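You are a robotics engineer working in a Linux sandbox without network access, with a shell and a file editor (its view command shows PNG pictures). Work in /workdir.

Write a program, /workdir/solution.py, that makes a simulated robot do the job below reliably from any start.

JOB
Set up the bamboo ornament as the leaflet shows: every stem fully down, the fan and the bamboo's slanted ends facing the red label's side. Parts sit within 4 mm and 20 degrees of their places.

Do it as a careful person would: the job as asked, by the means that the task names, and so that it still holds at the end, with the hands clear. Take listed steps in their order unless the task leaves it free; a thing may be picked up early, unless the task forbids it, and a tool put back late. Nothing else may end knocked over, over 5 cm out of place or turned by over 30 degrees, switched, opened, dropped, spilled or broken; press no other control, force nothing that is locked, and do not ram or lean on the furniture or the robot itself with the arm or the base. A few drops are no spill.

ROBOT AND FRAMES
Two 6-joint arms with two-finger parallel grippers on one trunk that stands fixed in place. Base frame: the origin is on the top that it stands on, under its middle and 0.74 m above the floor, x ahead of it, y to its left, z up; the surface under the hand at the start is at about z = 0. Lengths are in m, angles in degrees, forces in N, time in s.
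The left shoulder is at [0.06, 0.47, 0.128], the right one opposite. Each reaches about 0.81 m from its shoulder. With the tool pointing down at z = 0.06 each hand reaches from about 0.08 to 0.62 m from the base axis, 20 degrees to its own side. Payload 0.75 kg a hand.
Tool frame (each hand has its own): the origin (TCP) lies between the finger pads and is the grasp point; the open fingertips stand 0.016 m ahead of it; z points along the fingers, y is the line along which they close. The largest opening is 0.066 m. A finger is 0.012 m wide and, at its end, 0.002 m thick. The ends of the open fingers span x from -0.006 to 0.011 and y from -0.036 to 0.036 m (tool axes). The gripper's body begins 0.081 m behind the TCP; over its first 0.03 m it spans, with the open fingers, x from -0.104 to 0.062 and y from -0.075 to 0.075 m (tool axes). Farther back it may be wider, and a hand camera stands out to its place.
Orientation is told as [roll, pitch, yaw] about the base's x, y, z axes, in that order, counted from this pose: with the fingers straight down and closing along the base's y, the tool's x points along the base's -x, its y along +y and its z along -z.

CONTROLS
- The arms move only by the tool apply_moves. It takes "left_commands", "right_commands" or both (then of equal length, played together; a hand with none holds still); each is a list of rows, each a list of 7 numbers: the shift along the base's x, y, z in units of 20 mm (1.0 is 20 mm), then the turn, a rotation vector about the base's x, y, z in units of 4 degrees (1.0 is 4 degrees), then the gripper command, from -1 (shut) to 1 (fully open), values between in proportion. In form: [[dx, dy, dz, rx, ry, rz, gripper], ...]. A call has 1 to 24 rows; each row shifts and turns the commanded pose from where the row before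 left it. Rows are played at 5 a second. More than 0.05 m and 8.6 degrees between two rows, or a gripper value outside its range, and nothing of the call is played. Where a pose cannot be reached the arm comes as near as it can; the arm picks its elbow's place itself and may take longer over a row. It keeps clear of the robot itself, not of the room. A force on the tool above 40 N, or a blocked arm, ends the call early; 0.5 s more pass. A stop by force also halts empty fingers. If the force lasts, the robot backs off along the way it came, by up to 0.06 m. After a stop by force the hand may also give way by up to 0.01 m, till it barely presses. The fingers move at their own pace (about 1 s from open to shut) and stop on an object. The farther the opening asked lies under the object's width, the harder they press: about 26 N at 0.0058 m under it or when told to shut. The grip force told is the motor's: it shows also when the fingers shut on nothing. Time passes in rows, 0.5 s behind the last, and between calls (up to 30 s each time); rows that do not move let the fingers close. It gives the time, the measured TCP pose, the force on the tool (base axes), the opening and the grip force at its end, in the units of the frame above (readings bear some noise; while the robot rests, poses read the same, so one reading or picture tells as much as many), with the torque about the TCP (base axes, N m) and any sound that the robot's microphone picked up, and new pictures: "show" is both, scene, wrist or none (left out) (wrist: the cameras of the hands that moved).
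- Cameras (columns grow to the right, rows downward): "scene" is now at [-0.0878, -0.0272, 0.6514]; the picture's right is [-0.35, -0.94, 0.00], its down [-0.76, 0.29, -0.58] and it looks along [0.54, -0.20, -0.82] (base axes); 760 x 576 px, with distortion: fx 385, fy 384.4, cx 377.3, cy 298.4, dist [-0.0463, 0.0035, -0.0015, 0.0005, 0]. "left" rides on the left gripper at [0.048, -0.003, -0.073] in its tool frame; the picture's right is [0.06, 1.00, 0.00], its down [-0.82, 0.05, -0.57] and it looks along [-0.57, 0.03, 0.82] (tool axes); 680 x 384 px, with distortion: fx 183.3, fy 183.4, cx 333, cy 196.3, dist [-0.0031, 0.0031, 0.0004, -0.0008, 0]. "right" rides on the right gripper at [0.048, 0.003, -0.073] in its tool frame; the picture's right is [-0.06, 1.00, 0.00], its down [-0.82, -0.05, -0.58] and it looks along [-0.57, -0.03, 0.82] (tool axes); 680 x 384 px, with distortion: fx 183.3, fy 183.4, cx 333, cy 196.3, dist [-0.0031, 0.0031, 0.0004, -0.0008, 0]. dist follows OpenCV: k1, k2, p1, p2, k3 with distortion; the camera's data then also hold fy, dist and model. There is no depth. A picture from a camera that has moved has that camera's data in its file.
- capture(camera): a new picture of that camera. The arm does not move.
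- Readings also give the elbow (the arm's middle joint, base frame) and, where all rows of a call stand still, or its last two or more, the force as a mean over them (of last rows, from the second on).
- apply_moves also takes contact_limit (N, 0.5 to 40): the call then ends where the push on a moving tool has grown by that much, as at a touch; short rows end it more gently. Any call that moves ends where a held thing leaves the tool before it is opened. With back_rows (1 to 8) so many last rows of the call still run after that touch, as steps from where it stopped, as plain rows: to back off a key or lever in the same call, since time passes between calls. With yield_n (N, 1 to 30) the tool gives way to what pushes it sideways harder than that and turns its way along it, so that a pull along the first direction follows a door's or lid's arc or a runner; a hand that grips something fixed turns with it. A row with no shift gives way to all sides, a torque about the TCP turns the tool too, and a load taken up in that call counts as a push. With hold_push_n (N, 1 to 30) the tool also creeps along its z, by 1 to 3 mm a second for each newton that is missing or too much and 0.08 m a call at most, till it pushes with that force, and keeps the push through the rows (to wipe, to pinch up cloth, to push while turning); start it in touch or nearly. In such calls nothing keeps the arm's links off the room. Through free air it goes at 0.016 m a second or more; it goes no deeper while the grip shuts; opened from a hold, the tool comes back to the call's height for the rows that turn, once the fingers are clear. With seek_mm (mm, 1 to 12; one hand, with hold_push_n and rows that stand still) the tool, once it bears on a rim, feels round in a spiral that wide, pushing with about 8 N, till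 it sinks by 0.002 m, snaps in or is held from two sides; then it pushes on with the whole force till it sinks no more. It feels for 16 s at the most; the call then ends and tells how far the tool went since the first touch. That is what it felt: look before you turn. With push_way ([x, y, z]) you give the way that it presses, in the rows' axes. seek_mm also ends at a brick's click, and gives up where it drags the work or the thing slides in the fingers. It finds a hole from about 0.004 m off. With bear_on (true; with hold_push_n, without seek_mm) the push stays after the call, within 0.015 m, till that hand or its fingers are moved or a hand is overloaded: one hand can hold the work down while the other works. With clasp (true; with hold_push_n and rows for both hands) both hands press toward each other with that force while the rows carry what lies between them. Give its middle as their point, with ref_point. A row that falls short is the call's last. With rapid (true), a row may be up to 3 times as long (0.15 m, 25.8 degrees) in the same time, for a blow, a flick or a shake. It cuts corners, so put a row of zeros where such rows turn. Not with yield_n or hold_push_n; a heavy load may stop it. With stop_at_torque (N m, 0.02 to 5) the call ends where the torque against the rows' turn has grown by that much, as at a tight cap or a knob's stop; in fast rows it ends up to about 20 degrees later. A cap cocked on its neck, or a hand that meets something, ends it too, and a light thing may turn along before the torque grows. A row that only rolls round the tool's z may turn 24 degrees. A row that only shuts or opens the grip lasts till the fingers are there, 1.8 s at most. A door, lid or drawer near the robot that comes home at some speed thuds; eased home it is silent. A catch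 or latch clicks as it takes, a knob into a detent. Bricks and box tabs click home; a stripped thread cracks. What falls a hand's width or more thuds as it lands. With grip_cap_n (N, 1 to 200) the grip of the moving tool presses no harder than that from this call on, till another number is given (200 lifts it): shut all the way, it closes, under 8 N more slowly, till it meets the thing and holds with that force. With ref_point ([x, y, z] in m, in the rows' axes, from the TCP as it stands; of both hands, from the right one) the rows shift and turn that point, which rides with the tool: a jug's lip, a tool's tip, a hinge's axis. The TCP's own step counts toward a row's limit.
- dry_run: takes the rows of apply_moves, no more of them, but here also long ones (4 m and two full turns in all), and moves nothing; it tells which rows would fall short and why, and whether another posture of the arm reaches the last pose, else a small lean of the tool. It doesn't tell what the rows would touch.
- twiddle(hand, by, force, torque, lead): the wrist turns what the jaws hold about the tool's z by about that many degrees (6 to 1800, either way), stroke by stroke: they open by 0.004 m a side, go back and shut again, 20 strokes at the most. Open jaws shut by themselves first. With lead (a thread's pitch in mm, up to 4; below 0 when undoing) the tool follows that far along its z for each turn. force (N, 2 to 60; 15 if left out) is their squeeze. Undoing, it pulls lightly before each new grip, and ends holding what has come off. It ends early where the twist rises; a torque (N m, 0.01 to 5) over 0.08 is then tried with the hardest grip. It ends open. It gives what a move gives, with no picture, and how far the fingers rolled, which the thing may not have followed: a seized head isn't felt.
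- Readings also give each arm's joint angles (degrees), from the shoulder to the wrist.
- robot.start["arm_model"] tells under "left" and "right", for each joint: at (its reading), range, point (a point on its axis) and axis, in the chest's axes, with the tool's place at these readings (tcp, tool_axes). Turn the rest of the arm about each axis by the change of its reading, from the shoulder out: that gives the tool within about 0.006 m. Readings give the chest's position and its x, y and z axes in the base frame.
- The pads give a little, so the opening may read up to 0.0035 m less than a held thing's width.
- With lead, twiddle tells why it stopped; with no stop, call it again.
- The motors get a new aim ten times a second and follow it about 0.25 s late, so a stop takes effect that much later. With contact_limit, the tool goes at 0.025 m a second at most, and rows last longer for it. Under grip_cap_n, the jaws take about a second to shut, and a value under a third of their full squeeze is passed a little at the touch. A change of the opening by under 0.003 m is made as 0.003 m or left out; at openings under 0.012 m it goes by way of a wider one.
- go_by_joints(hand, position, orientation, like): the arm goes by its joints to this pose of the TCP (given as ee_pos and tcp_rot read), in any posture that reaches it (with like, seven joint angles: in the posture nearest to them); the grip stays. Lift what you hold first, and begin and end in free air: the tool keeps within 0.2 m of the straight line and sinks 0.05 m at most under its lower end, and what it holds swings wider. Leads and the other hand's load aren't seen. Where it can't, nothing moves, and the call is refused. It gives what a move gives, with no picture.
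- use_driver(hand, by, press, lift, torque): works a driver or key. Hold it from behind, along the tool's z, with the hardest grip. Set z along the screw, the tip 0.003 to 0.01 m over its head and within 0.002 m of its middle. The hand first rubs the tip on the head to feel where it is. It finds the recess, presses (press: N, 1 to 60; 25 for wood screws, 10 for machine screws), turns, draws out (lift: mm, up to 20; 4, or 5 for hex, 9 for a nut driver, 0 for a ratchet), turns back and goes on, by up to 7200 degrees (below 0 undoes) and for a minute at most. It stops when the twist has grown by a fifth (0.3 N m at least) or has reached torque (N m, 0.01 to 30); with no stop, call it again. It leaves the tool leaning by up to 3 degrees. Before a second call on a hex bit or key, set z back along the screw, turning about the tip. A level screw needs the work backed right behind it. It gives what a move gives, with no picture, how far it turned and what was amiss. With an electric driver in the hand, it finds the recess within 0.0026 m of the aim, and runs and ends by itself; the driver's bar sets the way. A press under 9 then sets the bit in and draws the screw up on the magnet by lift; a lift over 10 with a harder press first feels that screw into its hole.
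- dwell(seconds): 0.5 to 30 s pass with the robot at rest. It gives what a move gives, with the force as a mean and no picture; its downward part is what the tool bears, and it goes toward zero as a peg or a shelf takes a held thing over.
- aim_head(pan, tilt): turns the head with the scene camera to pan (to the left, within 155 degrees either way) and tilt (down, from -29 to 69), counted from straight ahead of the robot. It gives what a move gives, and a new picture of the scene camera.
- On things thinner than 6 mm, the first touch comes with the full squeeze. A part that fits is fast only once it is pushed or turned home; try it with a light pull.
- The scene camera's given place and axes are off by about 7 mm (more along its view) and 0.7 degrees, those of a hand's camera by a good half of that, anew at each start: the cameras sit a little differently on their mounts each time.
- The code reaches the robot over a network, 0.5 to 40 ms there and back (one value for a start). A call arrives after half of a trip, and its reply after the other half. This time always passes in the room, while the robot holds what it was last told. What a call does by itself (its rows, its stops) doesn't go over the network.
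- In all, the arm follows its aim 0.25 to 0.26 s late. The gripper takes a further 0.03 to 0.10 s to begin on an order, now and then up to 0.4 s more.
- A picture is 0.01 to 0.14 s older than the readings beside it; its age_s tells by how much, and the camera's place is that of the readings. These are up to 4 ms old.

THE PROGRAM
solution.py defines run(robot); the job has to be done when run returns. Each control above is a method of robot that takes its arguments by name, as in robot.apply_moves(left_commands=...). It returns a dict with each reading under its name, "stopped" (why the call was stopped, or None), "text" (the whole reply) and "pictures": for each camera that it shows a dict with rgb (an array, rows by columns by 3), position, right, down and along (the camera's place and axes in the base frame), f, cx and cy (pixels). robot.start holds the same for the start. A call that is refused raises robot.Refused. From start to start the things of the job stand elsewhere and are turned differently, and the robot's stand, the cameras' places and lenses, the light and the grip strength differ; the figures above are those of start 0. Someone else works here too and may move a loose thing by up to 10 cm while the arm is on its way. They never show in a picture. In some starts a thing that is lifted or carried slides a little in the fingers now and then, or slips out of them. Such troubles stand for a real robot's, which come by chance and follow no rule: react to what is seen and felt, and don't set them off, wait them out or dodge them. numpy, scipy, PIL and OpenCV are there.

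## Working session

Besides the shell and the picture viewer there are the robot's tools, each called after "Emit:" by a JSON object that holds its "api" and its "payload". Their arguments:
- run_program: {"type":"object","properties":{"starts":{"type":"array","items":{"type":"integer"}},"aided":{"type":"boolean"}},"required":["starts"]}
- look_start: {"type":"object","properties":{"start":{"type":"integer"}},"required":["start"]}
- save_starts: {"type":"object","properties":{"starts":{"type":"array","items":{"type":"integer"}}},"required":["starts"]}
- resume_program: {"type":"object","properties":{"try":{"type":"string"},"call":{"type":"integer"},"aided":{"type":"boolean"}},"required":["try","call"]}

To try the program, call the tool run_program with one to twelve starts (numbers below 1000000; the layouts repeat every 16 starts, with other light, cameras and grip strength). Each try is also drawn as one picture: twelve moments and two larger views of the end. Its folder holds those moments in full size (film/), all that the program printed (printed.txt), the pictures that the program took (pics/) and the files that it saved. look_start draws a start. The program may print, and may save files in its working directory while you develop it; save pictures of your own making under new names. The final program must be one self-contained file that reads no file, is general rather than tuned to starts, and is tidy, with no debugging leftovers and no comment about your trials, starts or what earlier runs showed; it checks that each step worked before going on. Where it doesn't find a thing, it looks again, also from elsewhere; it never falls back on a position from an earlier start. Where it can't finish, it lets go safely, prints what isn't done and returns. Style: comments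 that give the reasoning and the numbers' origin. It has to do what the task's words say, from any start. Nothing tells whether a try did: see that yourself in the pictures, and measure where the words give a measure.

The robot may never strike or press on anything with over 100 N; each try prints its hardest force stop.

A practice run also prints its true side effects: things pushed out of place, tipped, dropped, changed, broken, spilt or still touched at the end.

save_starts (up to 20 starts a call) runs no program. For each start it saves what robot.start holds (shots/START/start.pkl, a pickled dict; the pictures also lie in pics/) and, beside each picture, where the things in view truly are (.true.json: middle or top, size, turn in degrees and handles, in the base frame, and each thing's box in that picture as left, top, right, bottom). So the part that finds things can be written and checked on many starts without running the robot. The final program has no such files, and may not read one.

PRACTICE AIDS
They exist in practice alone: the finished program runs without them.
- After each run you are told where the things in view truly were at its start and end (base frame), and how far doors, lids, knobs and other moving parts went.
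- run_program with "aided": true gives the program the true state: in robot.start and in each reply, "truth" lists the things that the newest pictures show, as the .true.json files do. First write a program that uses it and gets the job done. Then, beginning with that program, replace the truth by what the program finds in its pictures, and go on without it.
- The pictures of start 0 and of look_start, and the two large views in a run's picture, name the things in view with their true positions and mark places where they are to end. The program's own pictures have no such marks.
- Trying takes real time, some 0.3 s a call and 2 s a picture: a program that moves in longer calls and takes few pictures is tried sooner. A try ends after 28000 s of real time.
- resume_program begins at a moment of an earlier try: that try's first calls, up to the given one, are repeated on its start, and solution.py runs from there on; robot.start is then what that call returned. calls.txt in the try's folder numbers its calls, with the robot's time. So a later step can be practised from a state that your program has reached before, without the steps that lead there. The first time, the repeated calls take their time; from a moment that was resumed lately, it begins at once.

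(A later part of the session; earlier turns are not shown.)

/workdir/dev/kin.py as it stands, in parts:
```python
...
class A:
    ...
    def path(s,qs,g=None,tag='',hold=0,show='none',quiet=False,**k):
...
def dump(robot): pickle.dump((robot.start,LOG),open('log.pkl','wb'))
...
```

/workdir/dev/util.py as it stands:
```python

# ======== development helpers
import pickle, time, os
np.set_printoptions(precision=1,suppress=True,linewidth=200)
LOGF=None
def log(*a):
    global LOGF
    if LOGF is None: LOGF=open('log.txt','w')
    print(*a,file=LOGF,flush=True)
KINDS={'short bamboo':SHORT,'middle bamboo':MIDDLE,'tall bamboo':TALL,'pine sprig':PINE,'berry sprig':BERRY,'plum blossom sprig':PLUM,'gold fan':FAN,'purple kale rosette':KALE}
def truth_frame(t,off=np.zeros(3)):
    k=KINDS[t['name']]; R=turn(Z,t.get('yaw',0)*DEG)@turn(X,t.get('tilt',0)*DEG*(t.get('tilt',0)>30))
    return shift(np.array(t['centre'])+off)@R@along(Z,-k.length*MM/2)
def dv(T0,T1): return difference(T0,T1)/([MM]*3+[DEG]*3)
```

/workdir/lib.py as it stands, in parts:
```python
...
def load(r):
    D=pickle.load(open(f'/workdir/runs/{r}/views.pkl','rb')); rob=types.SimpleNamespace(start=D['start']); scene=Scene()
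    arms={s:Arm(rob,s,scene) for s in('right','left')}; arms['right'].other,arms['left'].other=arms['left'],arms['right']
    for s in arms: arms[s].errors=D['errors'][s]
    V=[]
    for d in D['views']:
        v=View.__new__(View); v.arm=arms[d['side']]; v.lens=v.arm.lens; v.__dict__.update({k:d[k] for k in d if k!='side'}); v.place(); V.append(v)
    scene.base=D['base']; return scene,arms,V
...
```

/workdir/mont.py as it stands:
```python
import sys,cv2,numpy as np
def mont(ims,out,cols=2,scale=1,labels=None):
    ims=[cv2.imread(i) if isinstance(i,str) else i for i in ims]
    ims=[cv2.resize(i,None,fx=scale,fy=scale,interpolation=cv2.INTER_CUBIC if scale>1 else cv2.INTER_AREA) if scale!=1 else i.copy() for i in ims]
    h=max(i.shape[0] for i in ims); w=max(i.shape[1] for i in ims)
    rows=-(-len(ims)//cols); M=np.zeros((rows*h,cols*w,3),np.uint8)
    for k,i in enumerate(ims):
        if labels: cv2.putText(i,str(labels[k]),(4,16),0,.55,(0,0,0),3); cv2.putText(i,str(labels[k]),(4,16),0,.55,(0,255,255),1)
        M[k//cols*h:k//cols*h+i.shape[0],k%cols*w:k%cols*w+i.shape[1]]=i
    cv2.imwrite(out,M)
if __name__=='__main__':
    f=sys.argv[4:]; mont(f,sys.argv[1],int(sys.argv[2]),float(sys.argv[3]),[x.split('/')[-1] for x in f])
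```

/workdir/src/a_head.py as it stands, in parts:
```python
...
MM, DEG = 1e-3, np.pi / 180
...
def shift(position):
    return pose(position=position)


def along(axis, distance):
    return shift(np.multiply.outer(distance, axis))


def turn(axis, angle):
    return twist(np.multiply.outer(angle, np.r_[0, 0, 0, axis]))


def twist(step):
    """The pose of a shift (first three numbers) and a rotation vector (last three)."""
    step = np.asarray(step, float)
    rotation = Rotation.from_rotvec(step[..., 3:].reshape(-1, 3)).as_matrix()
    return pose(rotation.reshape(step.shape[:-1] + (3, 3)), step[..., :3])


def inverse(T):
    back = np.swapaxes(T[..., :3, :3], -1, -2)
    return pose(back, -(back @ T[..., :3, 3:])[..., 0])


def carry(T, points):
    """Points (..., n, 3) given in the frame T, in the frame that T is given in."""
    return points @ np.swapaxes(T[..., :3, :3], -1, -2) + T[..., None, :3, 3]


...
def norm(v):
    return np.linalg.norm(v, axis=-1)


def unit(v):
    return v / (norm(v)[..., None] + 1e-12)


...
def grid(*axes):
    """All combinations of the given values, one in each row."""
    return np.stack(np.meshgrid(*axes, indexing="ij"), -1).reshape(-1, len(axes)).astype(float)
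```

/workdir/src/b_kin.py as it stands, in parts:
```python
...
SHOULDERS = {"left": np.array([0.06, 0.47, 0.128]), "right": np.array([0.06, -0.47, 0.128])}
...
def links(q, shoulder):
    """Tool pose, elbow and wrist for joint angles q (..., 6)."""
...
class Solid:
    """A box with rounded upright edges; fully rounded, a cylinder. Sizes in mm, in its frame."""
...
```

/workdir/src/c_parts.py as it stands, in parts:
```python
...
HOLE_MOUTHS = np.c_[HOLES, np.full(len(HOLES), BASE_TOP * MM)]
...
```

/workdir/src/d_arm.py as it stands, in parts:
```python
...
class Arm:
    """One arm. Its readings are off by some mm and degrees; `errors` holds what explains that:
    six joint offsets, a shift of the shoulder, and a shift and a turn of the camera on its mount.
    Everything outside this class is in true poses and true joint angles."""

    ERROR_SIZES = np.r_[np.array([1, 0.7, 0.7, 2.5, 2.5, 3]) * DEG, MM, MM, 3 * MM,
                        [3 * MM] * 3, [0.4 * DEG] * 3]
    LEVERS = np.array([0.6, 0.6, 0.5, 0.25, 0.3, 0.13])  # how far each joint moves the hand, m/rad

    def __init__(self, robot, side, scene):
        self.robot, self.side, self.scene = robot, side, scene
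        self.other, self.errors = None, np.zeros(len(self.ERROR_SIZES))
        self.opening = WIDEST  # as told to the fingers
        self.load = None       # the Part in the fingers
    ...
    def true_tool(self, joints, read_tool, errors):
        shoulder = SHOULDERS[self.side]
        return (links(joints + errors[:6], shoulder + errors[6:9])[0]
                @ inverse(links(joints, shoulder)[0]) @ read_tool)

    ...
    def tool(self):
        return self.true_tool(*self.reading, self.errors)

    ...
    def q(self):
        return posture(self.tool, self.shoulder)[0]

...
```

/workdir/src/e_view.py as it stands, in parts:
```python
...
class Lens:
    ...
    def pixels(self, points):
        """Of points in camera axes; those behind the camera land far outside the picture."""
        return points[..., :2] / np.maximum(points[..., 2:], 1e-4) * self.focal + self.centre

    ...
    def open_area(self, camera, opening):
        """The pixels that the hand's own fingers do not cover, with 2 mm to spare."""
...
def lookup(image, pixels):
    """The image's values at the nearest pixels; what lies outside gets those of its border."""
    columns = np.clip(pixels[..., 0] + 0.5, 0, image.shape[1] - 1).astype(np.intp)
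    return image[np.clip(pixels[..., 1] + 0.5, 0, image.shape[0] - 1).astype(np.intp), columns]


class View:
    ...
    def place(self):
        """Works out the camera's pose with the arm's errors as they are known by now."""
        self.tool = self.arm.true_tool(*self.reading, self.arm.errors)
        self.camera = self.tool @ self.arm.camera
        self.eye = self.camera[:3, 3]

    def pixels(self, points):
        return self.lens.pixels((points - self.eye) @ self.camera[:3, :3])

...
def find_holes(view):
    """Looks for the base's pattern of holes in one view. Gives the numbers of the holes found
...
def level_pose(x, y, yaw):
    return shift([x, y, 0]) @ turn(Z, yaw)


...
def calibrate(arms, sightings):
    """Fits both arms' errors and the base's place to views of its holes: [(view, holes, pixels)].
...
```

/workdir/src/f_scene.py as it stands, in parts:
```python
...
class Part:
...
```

```bash
cd /workdir; for r in runs/008_start33 runs/008_start38 runs/009_start46; do echo $r; cut -c1-170 $r/log.txt | head -22; done
```

```text
runs/008_start33
right 0 101 [34.7 -5.4 94.  17.1 97.5 60.8] None [ 0.4 -0.4  0.  -0.6 -0.   0.1]
right 1 113 [  38.1    6.7   77.9    8.    97.3 -102.9] 9 [-0.   0.8 -0.4 -0.5  1.2  1. ]
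right 2 109 [ 48.1  13.   67.3  -4.9 107.4 147.5] 8 [-0.5  1.3 -1.7  1.2  2.  -1.7]
right 3 126 [64.9 -0.2 86.8 -0.7 85.6 -0.1] 9 [-0.5  2.1 -2.1  0.9  2.5  0.3]
right 4 129 [ 42.8 -25.1 115.9 -10.7  67.   26.7] 9 [ 0.7 -0.7 -0.1 -0.4  0.7 -0.6]
right 5 125 [ 51.7   6.   80.1   1.2  93.  -52.4] 9 [-1.   0.1  0.   1.   0.3  0.5]
right 6 121 [ 76.8 -15.  106.  -32.4  89.5  91.1] 9 [ 0.6  2.  -1.8 -0.6  2.3 -1. ]
right 7 108 [  63.1  -27.6  123.6   -5.5   36.  -115. ] 9 [ 0.8  1.1 -2.  -0.9  3.8  2.2]
right 8 133 [52.   6.2 82.2 -3.2 92.1 98.5] 9 [-0.5  1.3 -2.   1.   3.1 -1.3]
right 9 116 [  61.8  -11.1   95.8  -31.4   97.4 -158.8] 8 [ 0.1  1.5 -1.  -1.   1.2  0.5]
left 0 73 [ -46.6    7.2   85.3  -22.2   48.7 -132.2] 9 [ 0.2  0.9 -0.9  1.4  1.7 -0.6]
left 1 70 [-84.8  25.8  65.   51.   69.1 155.4] 9 [-0.1  0.7 -0.7 -0.   0.6  0.3]
left 2 66 [ -80.9   32.4   32.7   10.   103.  -117.8] 8 [-0.1  3.3 -5.7 -1.1  3.1  0.6]
left 3 73 [-71.5  20.6  62.   -2.4  75.5  81.6] 9 [-0.1  3.5 -5.9  0.7  6.3 -1. ]
left 4 57 [-80.1  17.5  64.9  14.6  57.8 -21.9] 9 [-0.5  2.3 -4.   2.3  4.5 -0.9]
left 5 52 [-75.4  15.3  60.    9.5  79.3 137.5] 8 [-0.2  3.4 -7.7 -1.2  8.2  0.4]
left 6 68 [-47.3  23.3  53.9  -6.5  99.5 -48.8] 9 [ 0.4  3.6 -7.3 -0.5  6.5  0.3]
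cal [0.59, 2.58, 0.36, 0.42, 0.48, 0.32, 0.42, 0.37, 0.43, 0.34, 0.31, 0.29, 0.28, 0.41, 0.19, 0.41] [ 331.2 -164.8] 179.39034865500503
right [-0.8 -0.6  0.5  2.9  2.   0.9] [ 0.  -1.4  0.6  2.6  0.3 -2.5] [-0.6 -0.2 -0.2]
left [ 0.1 -0.4  0.3 -0.6  2.2  1.7] [-0.   1.4 -1.2 -1.7  0.7 -5.5] [ 0.4 -0.2 -0.1]
truth ['ornament base', 'short bamboo', 'middle bamboo', 'tall bamboo', 'pine4', 'pine5', 'plum blossom sprig', 'berry sprig', 'purple kale rosette', 'gold fan', 'sprig s
cpu 10.80095593
runs/008_start38
right 0 100 [34.8 -5.4 94.1 17.1 97.4 61. ] 8 [ 0.4 -0.2 -0.6 -0.6  0.5 -0.1]
right 1 127 [  38.     6.7   78.     8.    97.2 -103. ] 9 [-0.3  1.  -0.3  0.1  1.4  1.2]
right 2 108 [ 48.4  13.1  66.8  -4.9 107.9 147.7] 8 [-0.7  1.2 -1.8  1.3  2.  -1.4]
right 3 127 [59.9 -1.2 88.2  0.  85.2 -5.1] 9 [-0.6  2.4 -2.6  0.8  2.8  0.1]
right 4 124 [ 80.   -0.3  87.2 -37.4 100.4  98.4] 8 [ 0.8  1.1 -0.8 -1.2  1.5 -1. ]
right 5 119 [  43.9    9.    77.     0.7   95.3 -154.4] 9 [ 0.4  0.4 -0.7 -0.9  2.1  1.4]
right 6 123 [ 15.7 -22.2 108.3   4.5  63.4 150.4] 9 [-0.8  0.9 -0.9  1.8  0.5 -2. ]
right 7 105 [  55.2  -28.1  123.6    4.4   36.4 -128.3] 9 [ 0.6  0.3 -0.6 -2.8  1.4  3.4]
right 8 110 [ 18.2 -25.5 118.    6.8  63.9 -16.5] 8 [ 2.1  0.  -1.3 -2.3  1.7  2. ]
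right 9 99 [ 44.8  22.2  48.1  -6.8 110.5  96.3] 8 [-0.3  0.1  1.2 -0.1 -0.1  0.2]
left 0 75 [-78.1  22.8  65.4   9.9  53.  150.7] 9 [ 0.1  0.7 -0.3 -0.5  2.1  0.2]
left 1 64 [-67.9  28.5  48.1  -7.1  93.2  86.4] 8 [-1.   1.9 -4.3  2.1  3.  -0.5]
left 2 70 [-69.6  16.5  70.   27.6  74.6 -57.7] 9 [-0.4  2.9 -3.1  0.9  3.2  0.3]
left 3 77 [ -67.6   27.7   47.6  -22.8   82.7 -154.5] 9 [-0.8  2.2 -5.7  2.2  5.4 -3. ]
left 4 69 [-33.7   9.5  84.1 -53.2  72.4 -91. ] 8 [ 0.5  1.4 -0.9 -1.2  0.7 -0.6]
left 5 66 [-79.2  25.2  52.2  39.5  89.5 134. ] 9 [-0.4  1.3 -2.9  1.   3.2  3. ]
left 6 69 [-74.   28.6  55.6 -10.5  43.4 -19.1] 8 [-0.3  2.2 -5.   1.2  5.7 -1.3]
cal [0.32, 0.4, 3.54, 0.38, 0.45, 1.96, 0.5, 0.37, 0.3, 3.79, 0.36, 0.42, 0.51, 0.28, 0.61, 0.41, 0.52] [ 355.3 -184.6] 87.52713586353197
right [-1.1 -0.1 -0.2  3.6 -1.4 -1.4] [ 0.  -2.1 -0.2  2.7  2.3 -0.3] [ 0.  -0.  -0.1]
left [ 1.  -0.1  0.3 -2.6 -1.6 -0.2] [-0.   2.1  0.8 -5.2 -0.8  2.7] [ 0.2 -0.1 -0. ]
truth ['ornament base', 'short bamboo', 'middle bamboo', 'tall bamboo', 'pine4', 'pine5', 'plum blossom sprig', 'berry sprig', 'purple kale rosette', 'gold fan', 'sprig s
closeup no free way for the left arm
runs/009_start46
right 0 98 [34.6 -5.7 94.4 17.1 97.6 60.7] 9 [ 0.2 -0.4 -0.5 -0.7  0.3  0.3]
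right 1 132 [ 48.9  -2.8  94.5   8.7  75.5 -34.6] 8 [-0.1  0.6 -0.7 -0.   0.8  0.4]
right 2 128 [  48.6    6.    81.6   10.   106.8 -144.6] 9 [0.4 0.5 0.3 0.2 0.6 0.2]
right 3 102 [ 74.4 -13.1 104.4 -32.   82.1 158.5] 9 [-1.5  1.1 -1.5  1.7  0.5 -2.6]
right 4 123 [ 76.5  31.8  47.6 -30.5 117.9 115.2] 9 [-0.1 -1.   1.9  0.6 -0.7  0.9]
right 5 128 [ 49.7  25.7  52.6  24.  115.3  18.4] 9 [-0.1  1.7 -3.1  1.6  2.2  2.1]
right 6 130 [ 44.5  -4.4  95.6   3.7  65.3 106.5] 9 [ 0.3  1.2 -0.6 -0.6  0.9 -0.4]
right 7 137 [  96.6  -48.8  122.8  -36.8  101.8 -118.4] 9 [ 1.4  1.4 -1.9 -1.1  2.9  1. ]
right 8 134 [129.5 -44.2 139.5 -27.4  98.6 -32.1] 9 [ 0.8 -0.3 -0.  -0.1  1.   0.5]
right 9 122 [-15.2 -51.7 146.4  43.5  58.2 100.4] 9 [-0.   0.3 -0.  -0.   0.6 -0.6]
left 0 72 [-81.1  17.3  63.5   7.1 103.5 -92.7] 9 [-0.5  0.2  0.8  0.6  0.5 -0.1]
left 1 61 [-79.6  24.1  56.2  17.6  78.2 152.5] 9 [-0.7  2.9 -4.7  1.   4.4 -0.7]
left 2 67 [-50.2  24.2  61.8 -33.2  78.3 -82.2] 9 [ 0.3  2.9 -3.1 -1.   2.7 -0.4]
left 3 78 [ -65.    13.5   77.8  -35.1   59.7 -154.6] 9 [-0.5  0.4 -2.   3.4  1.7 -2.5]
left 4 86 [-76.9  30.5  49.2  14.2  78.4 -33.3] 9 [ 0.3  2.6 -6.6 -1.4  6.8  1.6]
left 5 81 [-85.   31.1  48.2  26.5  66.4  39.7] 8 [ 0.7  1.3 -2.3 -2.4  1.4  1.9]
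left 6 73 [ -68.1   23.    60.9  -11.7   64.  -100. ] 9 [-0.6  3.1 -5.3  1.3  5.9 -1.1]
cal [0.33, 0.5, 0.39, 0.49, 0.47, 2.96, 3.97, 0.28, 0.45, 0.48, 0.34, 0.47, 0.27, 0.23, 0.4, 0.42, 0.36] [ 232.1 -159.8] 14.419483592392835
right [ 1.1 -0.1 -0.1 -3.3 -0.1 -1.9] [ -0.    1.2  -1.4   0.   -4.  -10.7] [-0.1 -0.1 -0.1]
left [-0.4  0.4 -0.5  1.4  0.3 -0.5] [ 0.  -1.2  0.8  2.5 -1.6  2.7] [0.  0.3 0.1]
truth ['ornament base', 'short bamboo', 'middle bamboo', 'tall bamboo', 'pine4', 'pine5', 'plum blossom sprig', 'berry sprig', 'purple kale rosette', 'gold fan', 'sprig s
cpu 12.174144882
```

```bash
cd /workdir; cat > t8.py <<'E'
from lib import *
RUNS=sorted(r[5:] for r in glob.glob('runs/00[89]_*'))
out=[]
for r in RUNS:
    sc,arms,V=load(r)
    S=[(v,*h) for v in V for h in [find_holes(v)] if h]
    sc.base,m=calibrate([arms['right'],arms['left']],S)
    b=[t for v in V for t in v.truth or [] if t['name']=='ornament base'][0]
    out.append(dict(run=r,start={k:v for k,v in pickle.load(open(f'runs/{r}/views.pkl','rb'))['start'].items() if k!='pictures'},truth=b,mount={s:a.mount for s,a in arms.items()},lens={s:(a.lens.focal,a.lens.centre) for s,a in arms.items()},S=[(v.arm.side,v.reading,h,p,v.tag) for v,h,p in S],errors={s:a.errors for s,a in arms.items()},base=sc.base))
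    print(r,len(S),(sc.base[:2,3]-b['centre'][:2])/MM)
    mouths=carry(sc.base,HOLE_MOUTHS)
    for (v,h,p),mi in zip(S,m):
        if mi>1.0:
            v.place(); a=v.arm
            def res(j,d):
                e=a.errors.copy(); e[j]+=d
                cam=a.true_tool(*v.reading,e)@a.camera
                return (a.lens.pixels(carry(inverse(cam),mouths))[h]-p).ravel()
            r0=res(0,0); o=[]
            for j in range(6):
                J=(res(j,1e-3)-r0)/1e-3; d=-J@r0/(J@J); o.append(f'{d/DEG:5.1f}:{np.sqrt(np.mean((r0+J*d)**2)):.2f}')
            print('   ',a.side,v.tag[:6],len(h),v.reading[0]/DEG,'tilt %.0f'%(np.arccos(-v.tool[2,2])/DEG),'%.1f rms %.2f'%(mi,np.sqrt(np.mean(r0**2))),*o)
pickle.dump(out,open('v/sight.pkl','wb'))
E
python t8.py
```

```text
008_start32 18 [ 2.  -1.2]
    right survey 8 [ 47.6  13.2  66.5  -1.8 109.9 149.6] tilt 10 3.2 rms 0.49   0.0:0.49   0.1:0.49   0.0:0.49   0.0:0.49   0.0:0.49  -0.0:0.49
008_start33 18 [-10.1   1.4]
    right survey 8 [ 47.5  14.5  65.6  -7.4 107.  145.6] tilt 10 2.6 rms 0.44  -0.0:0.44  -0.2:0.42   0.0:0.44   0.0:0.44   0.0:0.44   0.1:0.44
008_start34 19 [ 0.8 -0.4]
    right survey 8 [  37.9    9.1   75.4    8.7  100.4 -102.3] tilt 10 1.9 rms 0.35   0.0:0.35  -0.0:0.35  -0.1:0.29   0.0:0.35  -0.1:0.28   0.0:0.35
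008_start35 19 [-1.5 -1.4]
    right survey 9 [ 63.3   9.3  76.1  -6.5 108.7 154.1] tilt 17 1.2 rms 0.25  -0.0:0.20  -0.1:0.24   0.0:0.23  -0.0:0.19   0.0:0.23  -0.0:0.25
008_start36 18 [-1.4  2.1]
    right survey 9 [  49.8   10.6   76.5    6.3  108.7 -142.5] tilt 19 1.8 rms 0.36  -0.1:0.29   0.1:0.32  -0.0:0.35  -0.0:0.30  -0.0:0.33   0.2:0.33
    right survey 9 [ 59.   24.3  39.2 -11.9 122.4  -4.1] tilt 9 4.1 rms 0.72  -0.0:0.70  -0.1:0.72  -0.1:0.63  -0.0:0.71  -0.1:0.62   0.3:0.67
    left survey 9 [-71.3  31.8  38.7   1.7  94.8 152.1] tilt 14 1.6 rms 0.30  -0.0:0.30  -0.1:0.25  -0.0:0.24  -0.0:0.30  -0.0:0.24  -0.1:0.28
008_start37 19 [-1.3 -1.1]
008_start38 18 [6.3 0.4]
    right survey 8 [ 47.6  14.8  64.9  -7.3 111.1 147.7] tilt 10 3.5 rms 0.57   0.0:0.56   0.2:0.55   0.0:0.57   0.0:0.56  -0.0:0.57   0.0:0.57
    right survey 9 [  44.3    9.4   76.7   -4.    98.7 -151.8] tilt 3 2.0 rms 0.31  -0.0:0.31   0.1:0.29   0.0:0.31  -0.0:0.31  -0.0:0.31   0.0:0.31
    right survey 8 [ 44.5  22.5  49.3 -10.4 111.9  97.9] tilt 7 3.8 rms 0.63   0.0:0.60   0.3:0.59   0.0:0.63   0.0:0.60   0.0:0.63   0.3:0.60
008_start39 17 [ 3.5 -2.4]
    right survey 9 [ 56.2  16.1  66.1  -6.6 112.3 144.4] tilt 15 2.7 rms 0.44  -0.0:0.41  -0.1:0.43   0.0:0.44  -0.0:0.41   0.0:0.44   0.1:0.44
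    right survey 7 [ 45.8   8.   73.2   4.1  94.9 -26.4] tilt 6 1.1 rms 0.19   0.0:0.17  -0.0:0.19   0.0:0.18   0.0:0.18   0.0:0.18   0.0:0.18
    right survey 9 [  58.1   12.    72.2    1.6  107.5 -151.8] tilt 11 3.7 rms 0.56   0.0:0.56   0.0:0.56   0.0:0.56   0.0:0.56   0.0:0.56   0.1:0.55
009_start40 21 [ 1.2 -1.4]
    right survey 9 [ 61.8  14.3  68.1  -5.  112.3 147.4] tilt 16 1.9 rms 0.31   0.0:0.31  -0.0:0.31   0.0:0.29   0.0:0.31   0.0:0.29  -0.1:0.31
009_start41 17 [3.8 2. ]
009_start42 20 [-5.5  0.3]
009_start43 17 [ 3.9 -0.6]
009_start44 19 [ 3.4 -0.1]
    right survey 9 [ 56.   19.1  61.5  -8.7 115.2 143.1] tilt 16 1.9 rms 0.45  -0.1:0.30  -0.1:0.44   0.0:0.44  -0.1:0.29   0.0:0.44  -0.0:0.45
    right survey 8 [ 58.9  13.7  68.8 -17.9 103.7 -31.4] tilt 17 2.6 rms 0.52  -0.1:0.41   0.3:0.47  -0.0:0.52  -0.1:0.41  -0.0:0.51  -0.0:0.51
    right survey 8 [ 74.4  -4.   91.9 -27.9 110.4  85.2] tilt 31 3.4 rms 0.83  -0.1:0.57  -0.1:0.80   0.1:0.79  -0.1:0.63   0.1:0.69   0.2:0.75
009_start45 18 [ 4.8 -1. ]
    left close  7 [-34.7  35.3  53.1 -47.1  89.8  85.6] tilt 47 1.1 rms 1.31  -0.0:1.31  -0.3:0.44  -0.3:0.22  -0.3:0.82  -0.2:1.08   1.2:1.06
009_start46 18 [-0.  -1.7]
    right survey 9 [ 49.6  27.5  49.4  29.  117.7  22.2] tilt 28 3.0 rms 0.45   0.0:0.45  -0.0:0.45   0.0:0.45   0.0:0.45   0.0:0.45   0.1:0.45
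    right survey 9 [ 44.8  -3.1  95.    6.5  66.4 107.8] tilt 22 4.0 rms 0.72  -0.1:0.61   0.2:0.67  -0.0:0.71  -0.1:0.62  -0.0:0.70  -0.1:0.64
009_start47 17 [ 3.2 -2.1]
    right survey 9 [ 41.7 -16.6 108.4   1.9  66.    3. ] tilt 23 1.2 rms 0.25   0.0:0.25  -0.1:0.18  -0.0:0.20   0.0:0.24  -0.0:0.21   0.1:0.22
```

```bash
cd /workdir; cat > t9.py <<'E'
from lib import *
D=pickle.load(open('v/sight.pkl','rb'))
def gtorque(q,sh):
    # gravity torque on each joint for point masses on the links (unit: kg m)
    tool,el,wr=links(q,sh); up=turn(Z,q[:,0]); fore=up@turn(Y,q[:,1]+q[:,2]); h=fore@turn(Z,q[:,3])
    axes=[(sh+0*el,up[:,:3,2]),(sh+0*el,up[:,:3,1]),(el,up[:,:3,1]),(el,fore[:,:3,2]),(wr,h[:,:3,1]),(wr,tool[:,:3,2])]
    ms=[((sh+el)/2,.9,1),((el+wr)/2,.8,3),(wr+.07*tool[:,:3,2],.8,5)]
    return np.stack([sum(m*np.einsum('ij,ij->i',np.cross(p-o,-Z),a) for p,m,k in ms if k>=j) for j,(o,a) in enumerate(axes)],1)
def fit(d,side,terms,free=False):
    S=[s for s in d['S'] if s[0]==side]; J=np.array([s[1][0] for s in S]); T=np.array([s[1][1] for s in S]); sh=SHOULDERS[side]
    f,c=d['lens'][side]; tq=gtorque(J,sh); b=d['truth']
    sizes=np.r_[np.array([1,1,1,2.5,2.5,3])*DEG,[.01*MM]*2,.01*MM,[3*MM]*3,[.4*DEG]*3,.4*MM,.4*MM,.5*DEG,[1e-6]*6,[1e-6]*2,1e-6,1e-6]
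    if 'sag' in terms: sizes[18:24]=[1e-6,.03,.05,.2,.2,1e-6]
    if 'z' in terms: sizes[8]=3*MM
    if 'xy' in terms: sizes[6:8]=5*MM
    if 'len' in terms: sizes[24:26]=3*MM
    if 'f' in terms: sizes[26]=.01
    if 'scale' in terms: sizes[27]=.01
    def res(x):
        x=x*sizes; q=J+x[:6]+x[18:24]*tq
        tool,el,wr=links(q,sh+x[6:9]); tool[:,:3,3]+=x[24]*unit(el-sh)+x[25]*unit(wr-el)
        cam=tool@inverse(links(J,sh)[0])@T@d['mount'][side]@twist(x[9:15])
        mo=carry(level_pose(b['centre'][0]+x[15],b['centre'][1]+x[16],b['yaw']*DEG+x[17]),HOLE_MOUTHS*[1+x[27],1+x[27],1])
        P=carry(inverse(cam),mo); px=P[...,:2]/P[...,2:]*f*(1+x[26])+c
        return np.concatenate([(px[i][s[2]]-s[3]).ravel()/.12 for i,s in enumerate(S)]+[x/sizes])
    r=least_squares(res,np.zeros(len(sizes)),loss='soft_l1',f_scale=1.5)
    return r.cost,np.median(np.abs(r.fun[:-len(sizes)]))*.12*1.48,r.x*sizes
for terms in [(),('z',),('z','xy'),('sag',),('sag','z'),('len','z'),('f','z'),('scale','z'),('sag','z','xy'),('sag','z','len','f','scale')]:
    R=[fit(d,s,terms) for d in D for s in('right','left')]; Xs=np.array([r[2] for r in R])
    print(terms,'cost %.0f rms %.3f'%(np.mean([r[0] for r in R]),np.mean([r[1] for r in R])))
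    np.set_printoptions(precision=2)
    u=np.r_[[DEG]*6,[MM]*6,[DEG]*3,MM,MM,DEG,[DEG]*6,MM,MM,.01,.01]
    print('   mean',Xs.mean(0)/u); print('   std ',Xs.std(0)/u)
E
time python t9.py
```

```text
() cost 116 rms 0.137
   mean [ 0.35 -0.07 -0.02 -0.87 -0.21 -0.46 -0.    0.   -0.    0.39  0.14 -3.04 -0.01 -0.03 -0.01  0.24 -0.38  0.13 -0.   -0.   -0.    0.   -0.   -0.   -0.    0.    0.   -0.  ]
   std  [1.06 0.32 0.32 2.54 1.2  2.34 0.   0.   0.   2.66 2.41 4.02 0.25 0.25 0.22 1.06 2.25 0.56 0.   0.   0.   0.   0.   0.   0.   0.   0.   0.  ]
('z',) cost 107 rms 0.129
   mean [ 0.35 -0.1  -0.03 -0.88 -0.2  -0.46 -0.    0.   -0.26  0.41  0.15 -3.04 -0.01 -0.03 -0.01  0.23 -0.38  0.13  0.    0.   -0.    0.   -0.   -0.   -0.    0.    0.   -0.  ]
   std  [1.06 0.3  0.33 2.54 1.19 2.32 0.   0.   1.55 2.68 2.4  4.01 0.24 0.25 0.21 1.03 2.29 0.56 0.   0.   0.   0.   0.   0.   0.   0.   0.   0.  ]
('z', 'xy') cost 100 rms 0.129
   mean [ 0.24 -0.09 -0.03 -0.88 -0.21 -0.46 -0.52  0.85 -0.21  0.41  0.15 -3.03 -0.01 -0.03 -0.01  0.   -0.    0.02  0.   -0.   -0.    0.   -0.   -0.   -0.    0.    0.   -0.  ]
   std  [0.79 0.3  0.33 2.54 1.19 2.31 3.27 2.26 1.61 2.69 2.4  4.   0.24 0.25 0.21 0.02 0.01 0.22 0.   0.   0.   0.   0.   0.   0.   0.   0.   0.  ]
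('sag',) cost 92 rms 0.106
   mean [ 0.35 -0.08 -0.12 -0.88 -0.17 -0.47 -0.    0.   -0.    0.37  0.26 -2.98  0.02 -0.02 -0.01  0.13 -0.35  0.14 -0.    0.01  0.26  1.02 -0.18 -0.   -0.    0.    0.   -0.  ]
   std  [1.07 0.38 0.92 2.54 1.22 2.3  0.   0.   0.   2.71 2.64 3.91 0.23 0.24 0.18 1.17 2.46 0.58 0.   0.28 2.05 2.39 3.82 0.   0.   0.   0.   0.  ]
('sag', 'z') cost 90 rms 0.106
   mean [ 0.35 -0.1  -0.11 -0.88 -0.17 -0.47 -0.    0.   -0.33  0.37  0.38 -3.17  0.01 -0.02 -0.01  0.12 -0.36  0.14 -0.    0.02  0.22  0.38 -0.83  0.   -0.    0.    0.   -0.  ]
   std  [1.06 0.37 0.88 2.54 1.22 2.3  0.   0.   1.61 2.7  2.77 3.89 0.23 0.23 0.18 1.15 2.42 0.58 0.   0.28 1.94 3.21 4.6  0.   0.   0.   0.   0.  ]
('len', 'z') cost 100 rms 0.120
   mean [ 0.35 -0.09 -0.01 -0.87 -0.2  -0.47 -0.    0.   -0.02  0.4   0.21 -3.06  0.   -0.03 -0.01  0.16 -0.48  0.13 -0.    0.   -0.    0.   -0.    0.   -0.09  0.13  0.   -0.  ]
   std  [1.07 0.32 0.34 2.54 1.19 2.31 0.   0.   1.47 2.65 2.44 3.9  0.24 0.25 0.2  0.97 2.42 0.57 0.   0.   0.   0.   0.   0.   0.96 0.8  0.   0.  ]
('f', 'z') cost 103 rms 0.124
   mean [ 0.35 -0.09 -0.04 -0.88 -0.19 -0.46 -0.    0.   -0.28  0.4   0.21 -3.35  0.01 -0.02 -0.02  0.23 -0.38  0.13  0.    0.   -0.    0.   -0.    0.   -0.    0.    0.16 -0.  ]
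   std  [1.06 0.3  0.33 2.54 1.19 2.32 0.   0.   1.42 2.69 2.38 4.13 0.24 0.25 0.21 1.03 2.28 0.56 0.   0.   0.   0.   0.   0.   0.   0.   0.26 0.  ]
('scale', 'z') cost 103 rms 0.125
   mean [ 0.35 -0.08 -0.04 -0.87 -0.19 -0.46 -0.    0.   -0.19  0.41  0.2  -3.07 -0.01 -0.03 -0.02  0.24 -0.25  0.13 -0.    0.   -0.    0.   -0.    0.   -0.    0.    0.   -0.07]
   std  [1.06 0.3  0.34 2.54 1.18 2.32 0.   0.   1.55 2.7  2.4  3.96 0.24 0.25 0.21 1.02 2.08 0.56 0.   0.   0.   0.   0.   0.   0.   0.   0.   0.22]
('sag', 'z', 'xy') cost 83 rms 0.105
   mean [ 0.24 -0.07 -0.13 -0.88 -0.16 -0.48 -0.36  0.82 -0.26  0.39  0.39 -3.17  0.02 -0.03 -0.    0.   -0.    0.03  0.   -0.    0.25  0.41 -0.89 -0.   -0.    0.    0.   -0.  ]
   std  [0.78 0.41 0.93 2.54 1.22 2.3  3.49 2.56 1.59 2.69 2.76 3.93 0.22 0.23 0.17 0.02 0.01 0.22 0.   0.31 2.01 3.14 4.64 0.   0.   0.   0.   0.  ]
('sag', 'z', 'len', 'f', 'scale') cost 74 rms 0.093
   mean [ 0.35 -0.19 -0.02 -0.87 -0.15 -0.47 -0.    0.   -0.37  0.34  0.6  -3.68  0.02 -0.02 -0.01  0.01 -0.01  0.14  0.    0.11  0.15  0.24 -0.84  0.   -0.48  0.08  0.16 -0.11]
   std  [1.1  0.48 0.97 2.55 1.23 2.3  0.   0.   1.7  2.69 2.89 3.77 0.22 0.24 0.16 0.06 0.05 0.56 0.   0.37 2.18 3.49 4.89 0.   1.84 2.1  0.25 0.57]
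real	2m3.322s
user	2m3.145s
sys	0m0.097s
```

```bash
cd /workdir; sed -i 's/np.array(\[1, 0.7, 0.7, 2.5, 2.5, 3\]) \* DEG, MM, MM, 3 \* MM,/np.array([1, 0.5, 0.5, 2.5, 1.5, 2.5]) * DEG, [2.5 * MM] * 3,/' src/d_arm.py; grep -n "ERROR_SIZES =" -A1 src/d_arm.py; cat > t10.py <<'E'
from lib import *
RUNS=sorted(r[5:] for r in glob.glob('runs/00[89]_*'))
ims=[];lab=[]
for r in RUNS:
    D=pickle.load(open(f'runs/{r}/views.pkl','rb'))
    for i in (4,12):
        ims.append(D['views'][i]['rgb'][:220,:,::-1]); lab.append(f'{r[-2:]} {i}')
mont(ims,'v/m.png',4,.72,lab)
E
python t10.py
```

```text
8:    ERROR_SIZES = np.r_[np.array([1, 0.5, 0.5, 2.5, 1.5, 2.5]) * DEG, [2.5 * MM] * 3,
9-                        [3 * MM] * 3, [0.4 * DEG] * 3]
```

View /workdir/v/m.png

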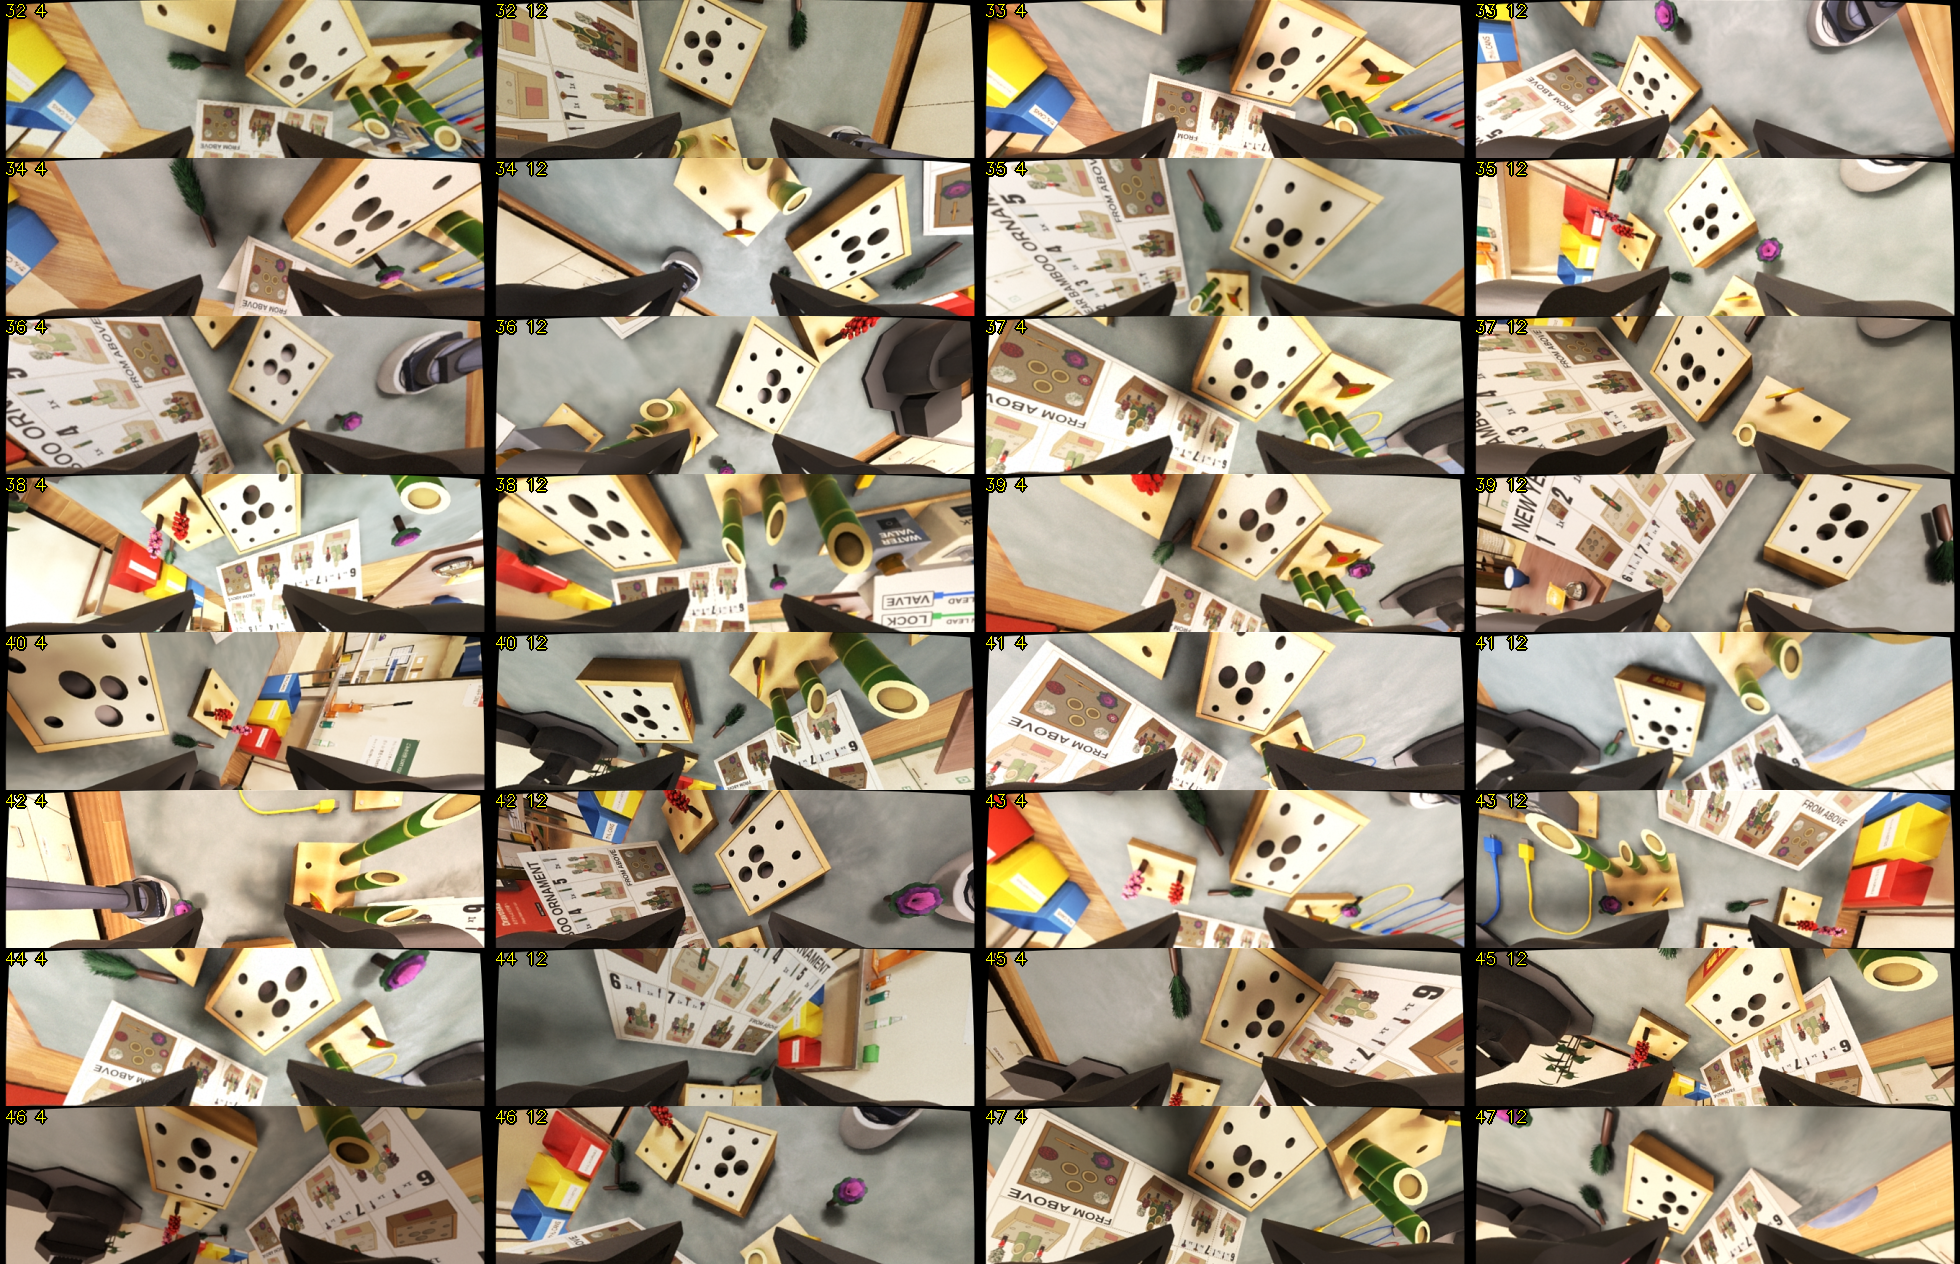

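```bash
cd /workdir; python -c "import matplotlib; print(matplotlib.__version__)"; python -c "import sklearn" ; cat >> lib.py <<'E'

RUNS=sorted(r[5:] for r in glob.glob('/workdir/runs/00[89]_*'.replace('/workdir/','')))
import os
def loadc(r):
    """load, with a cached recalibration"""
    sc,arms,V=load(r); f=f'/workdir/runs/{r}/cal.pkl'
    if not os.path.exists(f):
        S=[(v,*h) for v in V if v.tag.startswith(('survey','close')) for h in [find_holes(v)] if h]; A=[arms['right'],arms['left']]
        base,m=calibrate(A,S); base,m=calibrate(A,[s for s,x in zip(S,m) if x<1.1])
        pickle.dump((base,{s:a.errors for s,a in arms.items()}),open(f,'wb'))
    sc.base,e=pickle.load(open(f,'rb'))
    for s in arms: arms[s].errors=e[s]
    for v in V: v.place()
    b=[t for v in V for t in v.truth or [] if t['name']=='ornament base'][0]
    c=np.array(b['centre'])*[1,1,0]; sc.T=shift(sc.base[:3,3]-c)
    return sc,arms,V
def things(V):
    th={}
    for v in V:
        for t in v.truth or []:
            n=t['name']
            if n=='pine sprig':
                k=[k for k in th if k.startswith('pine') and norm(np.subtract(th[k]['centre'],t['centre']))<.02]
                n=k[0] if k else f'pine{len(th)}'
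            th.setdefault(n,t)
    return th
def true_scene(sc,V):
    th=things([v for v in V if v.tag=='survey']); allth=things(V)
    sc.parts=[Part(KINDS[t['name']],sc.T@truth_frame(t)) for t in th.values() if t['name'] in KINDS]; sc.stands=[]
    for n,t in allth.items():
        F=sc.T@shift(np.array(t['centre'])*[1,1,0])@turn(Z,t.get('yaw',0)*DEG)
        if 'stand' in n:
            a,b=np.array(t['size'][:2])*500; sc.stands.append(Solid(F,(-a,a),(-b,b),(0,28)))
        if 'leaflet' in n: sc.leaflet=F@along(Y,-.0965)
    sc.unseen=False
E
cat > t11.py <<'E'
from lib import *
for r in RUNS:
    sc,arms,V=loadc(r); true_scene(sc,V)
    for side in arms:
        o=[]
        for v in V:
            if v.arm.side!=side or v.tag!='survey': continue
            P=carry(sc.base,np.c_[grid([-60,-40,0,40,60],[-60,-28,22,60]),[65]*20]*MM); px=v.pixels(P); ok=lookup(v.lens.open_area(v.arm.camera,v.opening),px)>0
            c=lookup(v.rgb,px)[ok].astype(float)+1; c=c[(c.max(1)<250)&(c.min(1)>80)]
            P=grid(np.arange(.1,.5,.02),np.arange(-.5,.1,.02),[0]); px=v.pixels(P); ok=lookup(v.lens.open_area(v.arm.camera,v.opening),px)>0
            m=lookup(v.rgb,px)[ok].astype(float)+1
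            if len(c)>4: o.append([*np.median(np.log(c[:,[0,2]]/c[:,1:2]),0)*100,np.median(c[:,1]),*np.median(np.log(m[:,[0,2]]/m[:,1:2]),0)*100,np.median(m[:,1])])
        o=np.array(o); print(r[-2:],side[0],len(o),o.mean(0),o.std(0))
E
python t11.py
```

```text
32 r 10 [  4.  -12.1 212.1   3.4 -14.5 163.3] [ 0.8  1.8 13.2  0.7  1.1 10.4]
32 l 7 [  4.9 -14.3 202.5   4.5 -15.6 133.6] [0.3 0.4 3.6 0.5 0.4 8.1]
33 r 7 [ 15.9 -22.8 184.3   6.9 -10.8 177. ] [ 2.   2.   7.5  0.6  1.6 15.4]
33 l 4 [  7.5  -8.5 225.6   6.3  -7.8 166. ] [0.2 0.6 2.  1.3 1.4 6.5]
34 r 8 [ 10.3 -13.7 208.8   7.   -8.6 179.1] [ 2.7  5.6 13.6  1.2  1.  10.4]
34 l 1 [  2.7  -6.5 240.    2.4  -5.5 184. ] [0. 0. 0. 0. 0. 0.]
35 r 8 [  5.8 -11.3 216.8   2.3 -10.  158.4] [ 1.4  3.  10.8  1.5  1.4 14.6]
35 l 0 nan nan
36 r 9 [  5.5  -7.6 218.6   5.4  -9.2 159.1] [ 0.7  1.1  7.   0.8  1.  12.2]
36 l 6 [  3.7  -7.7 232.    3.5  -7.9 171.8] [0.4 0.8 8.1 0.4 0.6 8.4]
37 r 9 [  5.2 -13.9 219.1   4.3 -11.9 163.6] [ 2.   4.1 13.3  1.   1.5 11.5]
37 l 5 [  8.2 -15.4 220.9   8.3 -15.7 148.6] [0.1 0.2 3.5 0.2 0.4 8.6]
38 r 6 [  5.1 -16.4 212.1  -1.4  -6.6 206.5] [ 1.5  4.3 13.8  0.8  1.1  3.5]
38 l 3 [  3.8  -8.2 230.8   2.2  -7.9 170.7] [ 0.5  0.9  5.9  1.5  1.1 18.9]
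39 r 8 [  7.3 -14.3 213.    5.9 -12.6 177.9] [ 3.8  6.9 20.   0.9  1.2  9.1]
39 l 2 [  6.  -10.  225.8   5.8 -11.  159. ] [0.  0.2 1.2 0.5 1.  3. ]
40 r 9 [  7.8 -15.7 217.2   5.1 -11.2 157.8] [ 2.3  5.7 15.5  0.5  0.5  8.3]
40 l 5 [  1.7  -9.7 237.4   0.3  -8.7 156.8] [ 0.5  0.3  5.2  0.4  0.3 10.2]
41 r 4 [ 10.4 -14.3 210.4   4.9  -7.6 178. ] [ 1.4  3.3 10.   2.5  3.   7.1]
41 l 3 [  2.5  -4.6 240.2   0.7  -3.5 171. ] [0.  0.1 1.9 2.  1.2 9.6]
42 r 0 nan nan
42 l 7 [  8.  -12.4 206.9   6.8 -11.4 120.6] [ 0.5  0.3 12.6  1.2  1.5 12.5]
43 r 8 [  5.2  -9.4 223.1   4.2  -8.9 166.5] [ 2.4  4.5 14.4  1.   1.6 25.3]
43 l 0 nan nan
44 r 5 [  7.8 -18.7 208.1   2.5  -9.8 172. ] [ 2.6  6.2 11.   0.8  0.7 16. ]
44 l 7 [  4.7 -11.7 207.7   3.7 -11.  138.1] [ 0.7  0.9  8.4  0.7  0.9 12.2]
45 r 8 [  9.  -15.9 210.    7.1 -13.7 168.6] [ 1.8  5.6 19.8  0.8  1.3 10.8]
45 l 0 nan nan
46 r 10 [ 13.2 -16.2 165.9  11.9 -15.  112.8] [ 1.9  4.9 13.3  0.8  1.1  6.7]
46 l 7 [  4.7  -9.5 215.4   3.6  -9.3 149.4] [0.2 0.3 8.3 0.8 0.6 7.5]
47 r 8 [  6.9 -16.5 223.4   5.5 -14.4 146.9] [ 1.6  4.2  8.   1.1  1.5 12.1]
47 l 3 [  7.1 -12.6 222.7   6.4 -12.1 159.3] [0.2 0.2 8.3 0.7 0.7 6.6]Traceback (most recent call last):
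  File "<string>", line 1, in <module>
    import matplotlib; print(matplotlib.__version__)
    ^^^^^^^^^^^^^^^^^
ModuleNotFoundError: No module named 'matplotlib'
Traceback (most recent call last):
  File "<string>", line 1, in <module>
    import sklearn
ModuleNotFoundError: No module named 'sklearn'
/workdir/t11.py:13: RuntimeWarning: Mean of empty slice.
  o=np.array(o); print(r[-2:],side[0],len(o),o.mean(0),o.std(0))
numpy/_core/_methods.py:144: RuntimeWarning: invalid value encountered in scalar divide
  ret = ret.dtype.type(ret / rcount)
numpy/_core/_methods.py:222: RuntimeWarning: Degrees of freedom <= 0 for slice
  ret = _var(a, axis=axis, dtype=dtype, out=out, ddof=ddof,
numpy/_core/_methods.py:180: RuntimeWarning: invalid value encountered in divide
  arrmean = um.true_divide(arrmean, div, out=arrmean,
numpy/_core/_methods.py:214: RuntimeWarning: invalid value encountered in scalar divide
  ret = ret.dtype.type(ret / rcount)
```

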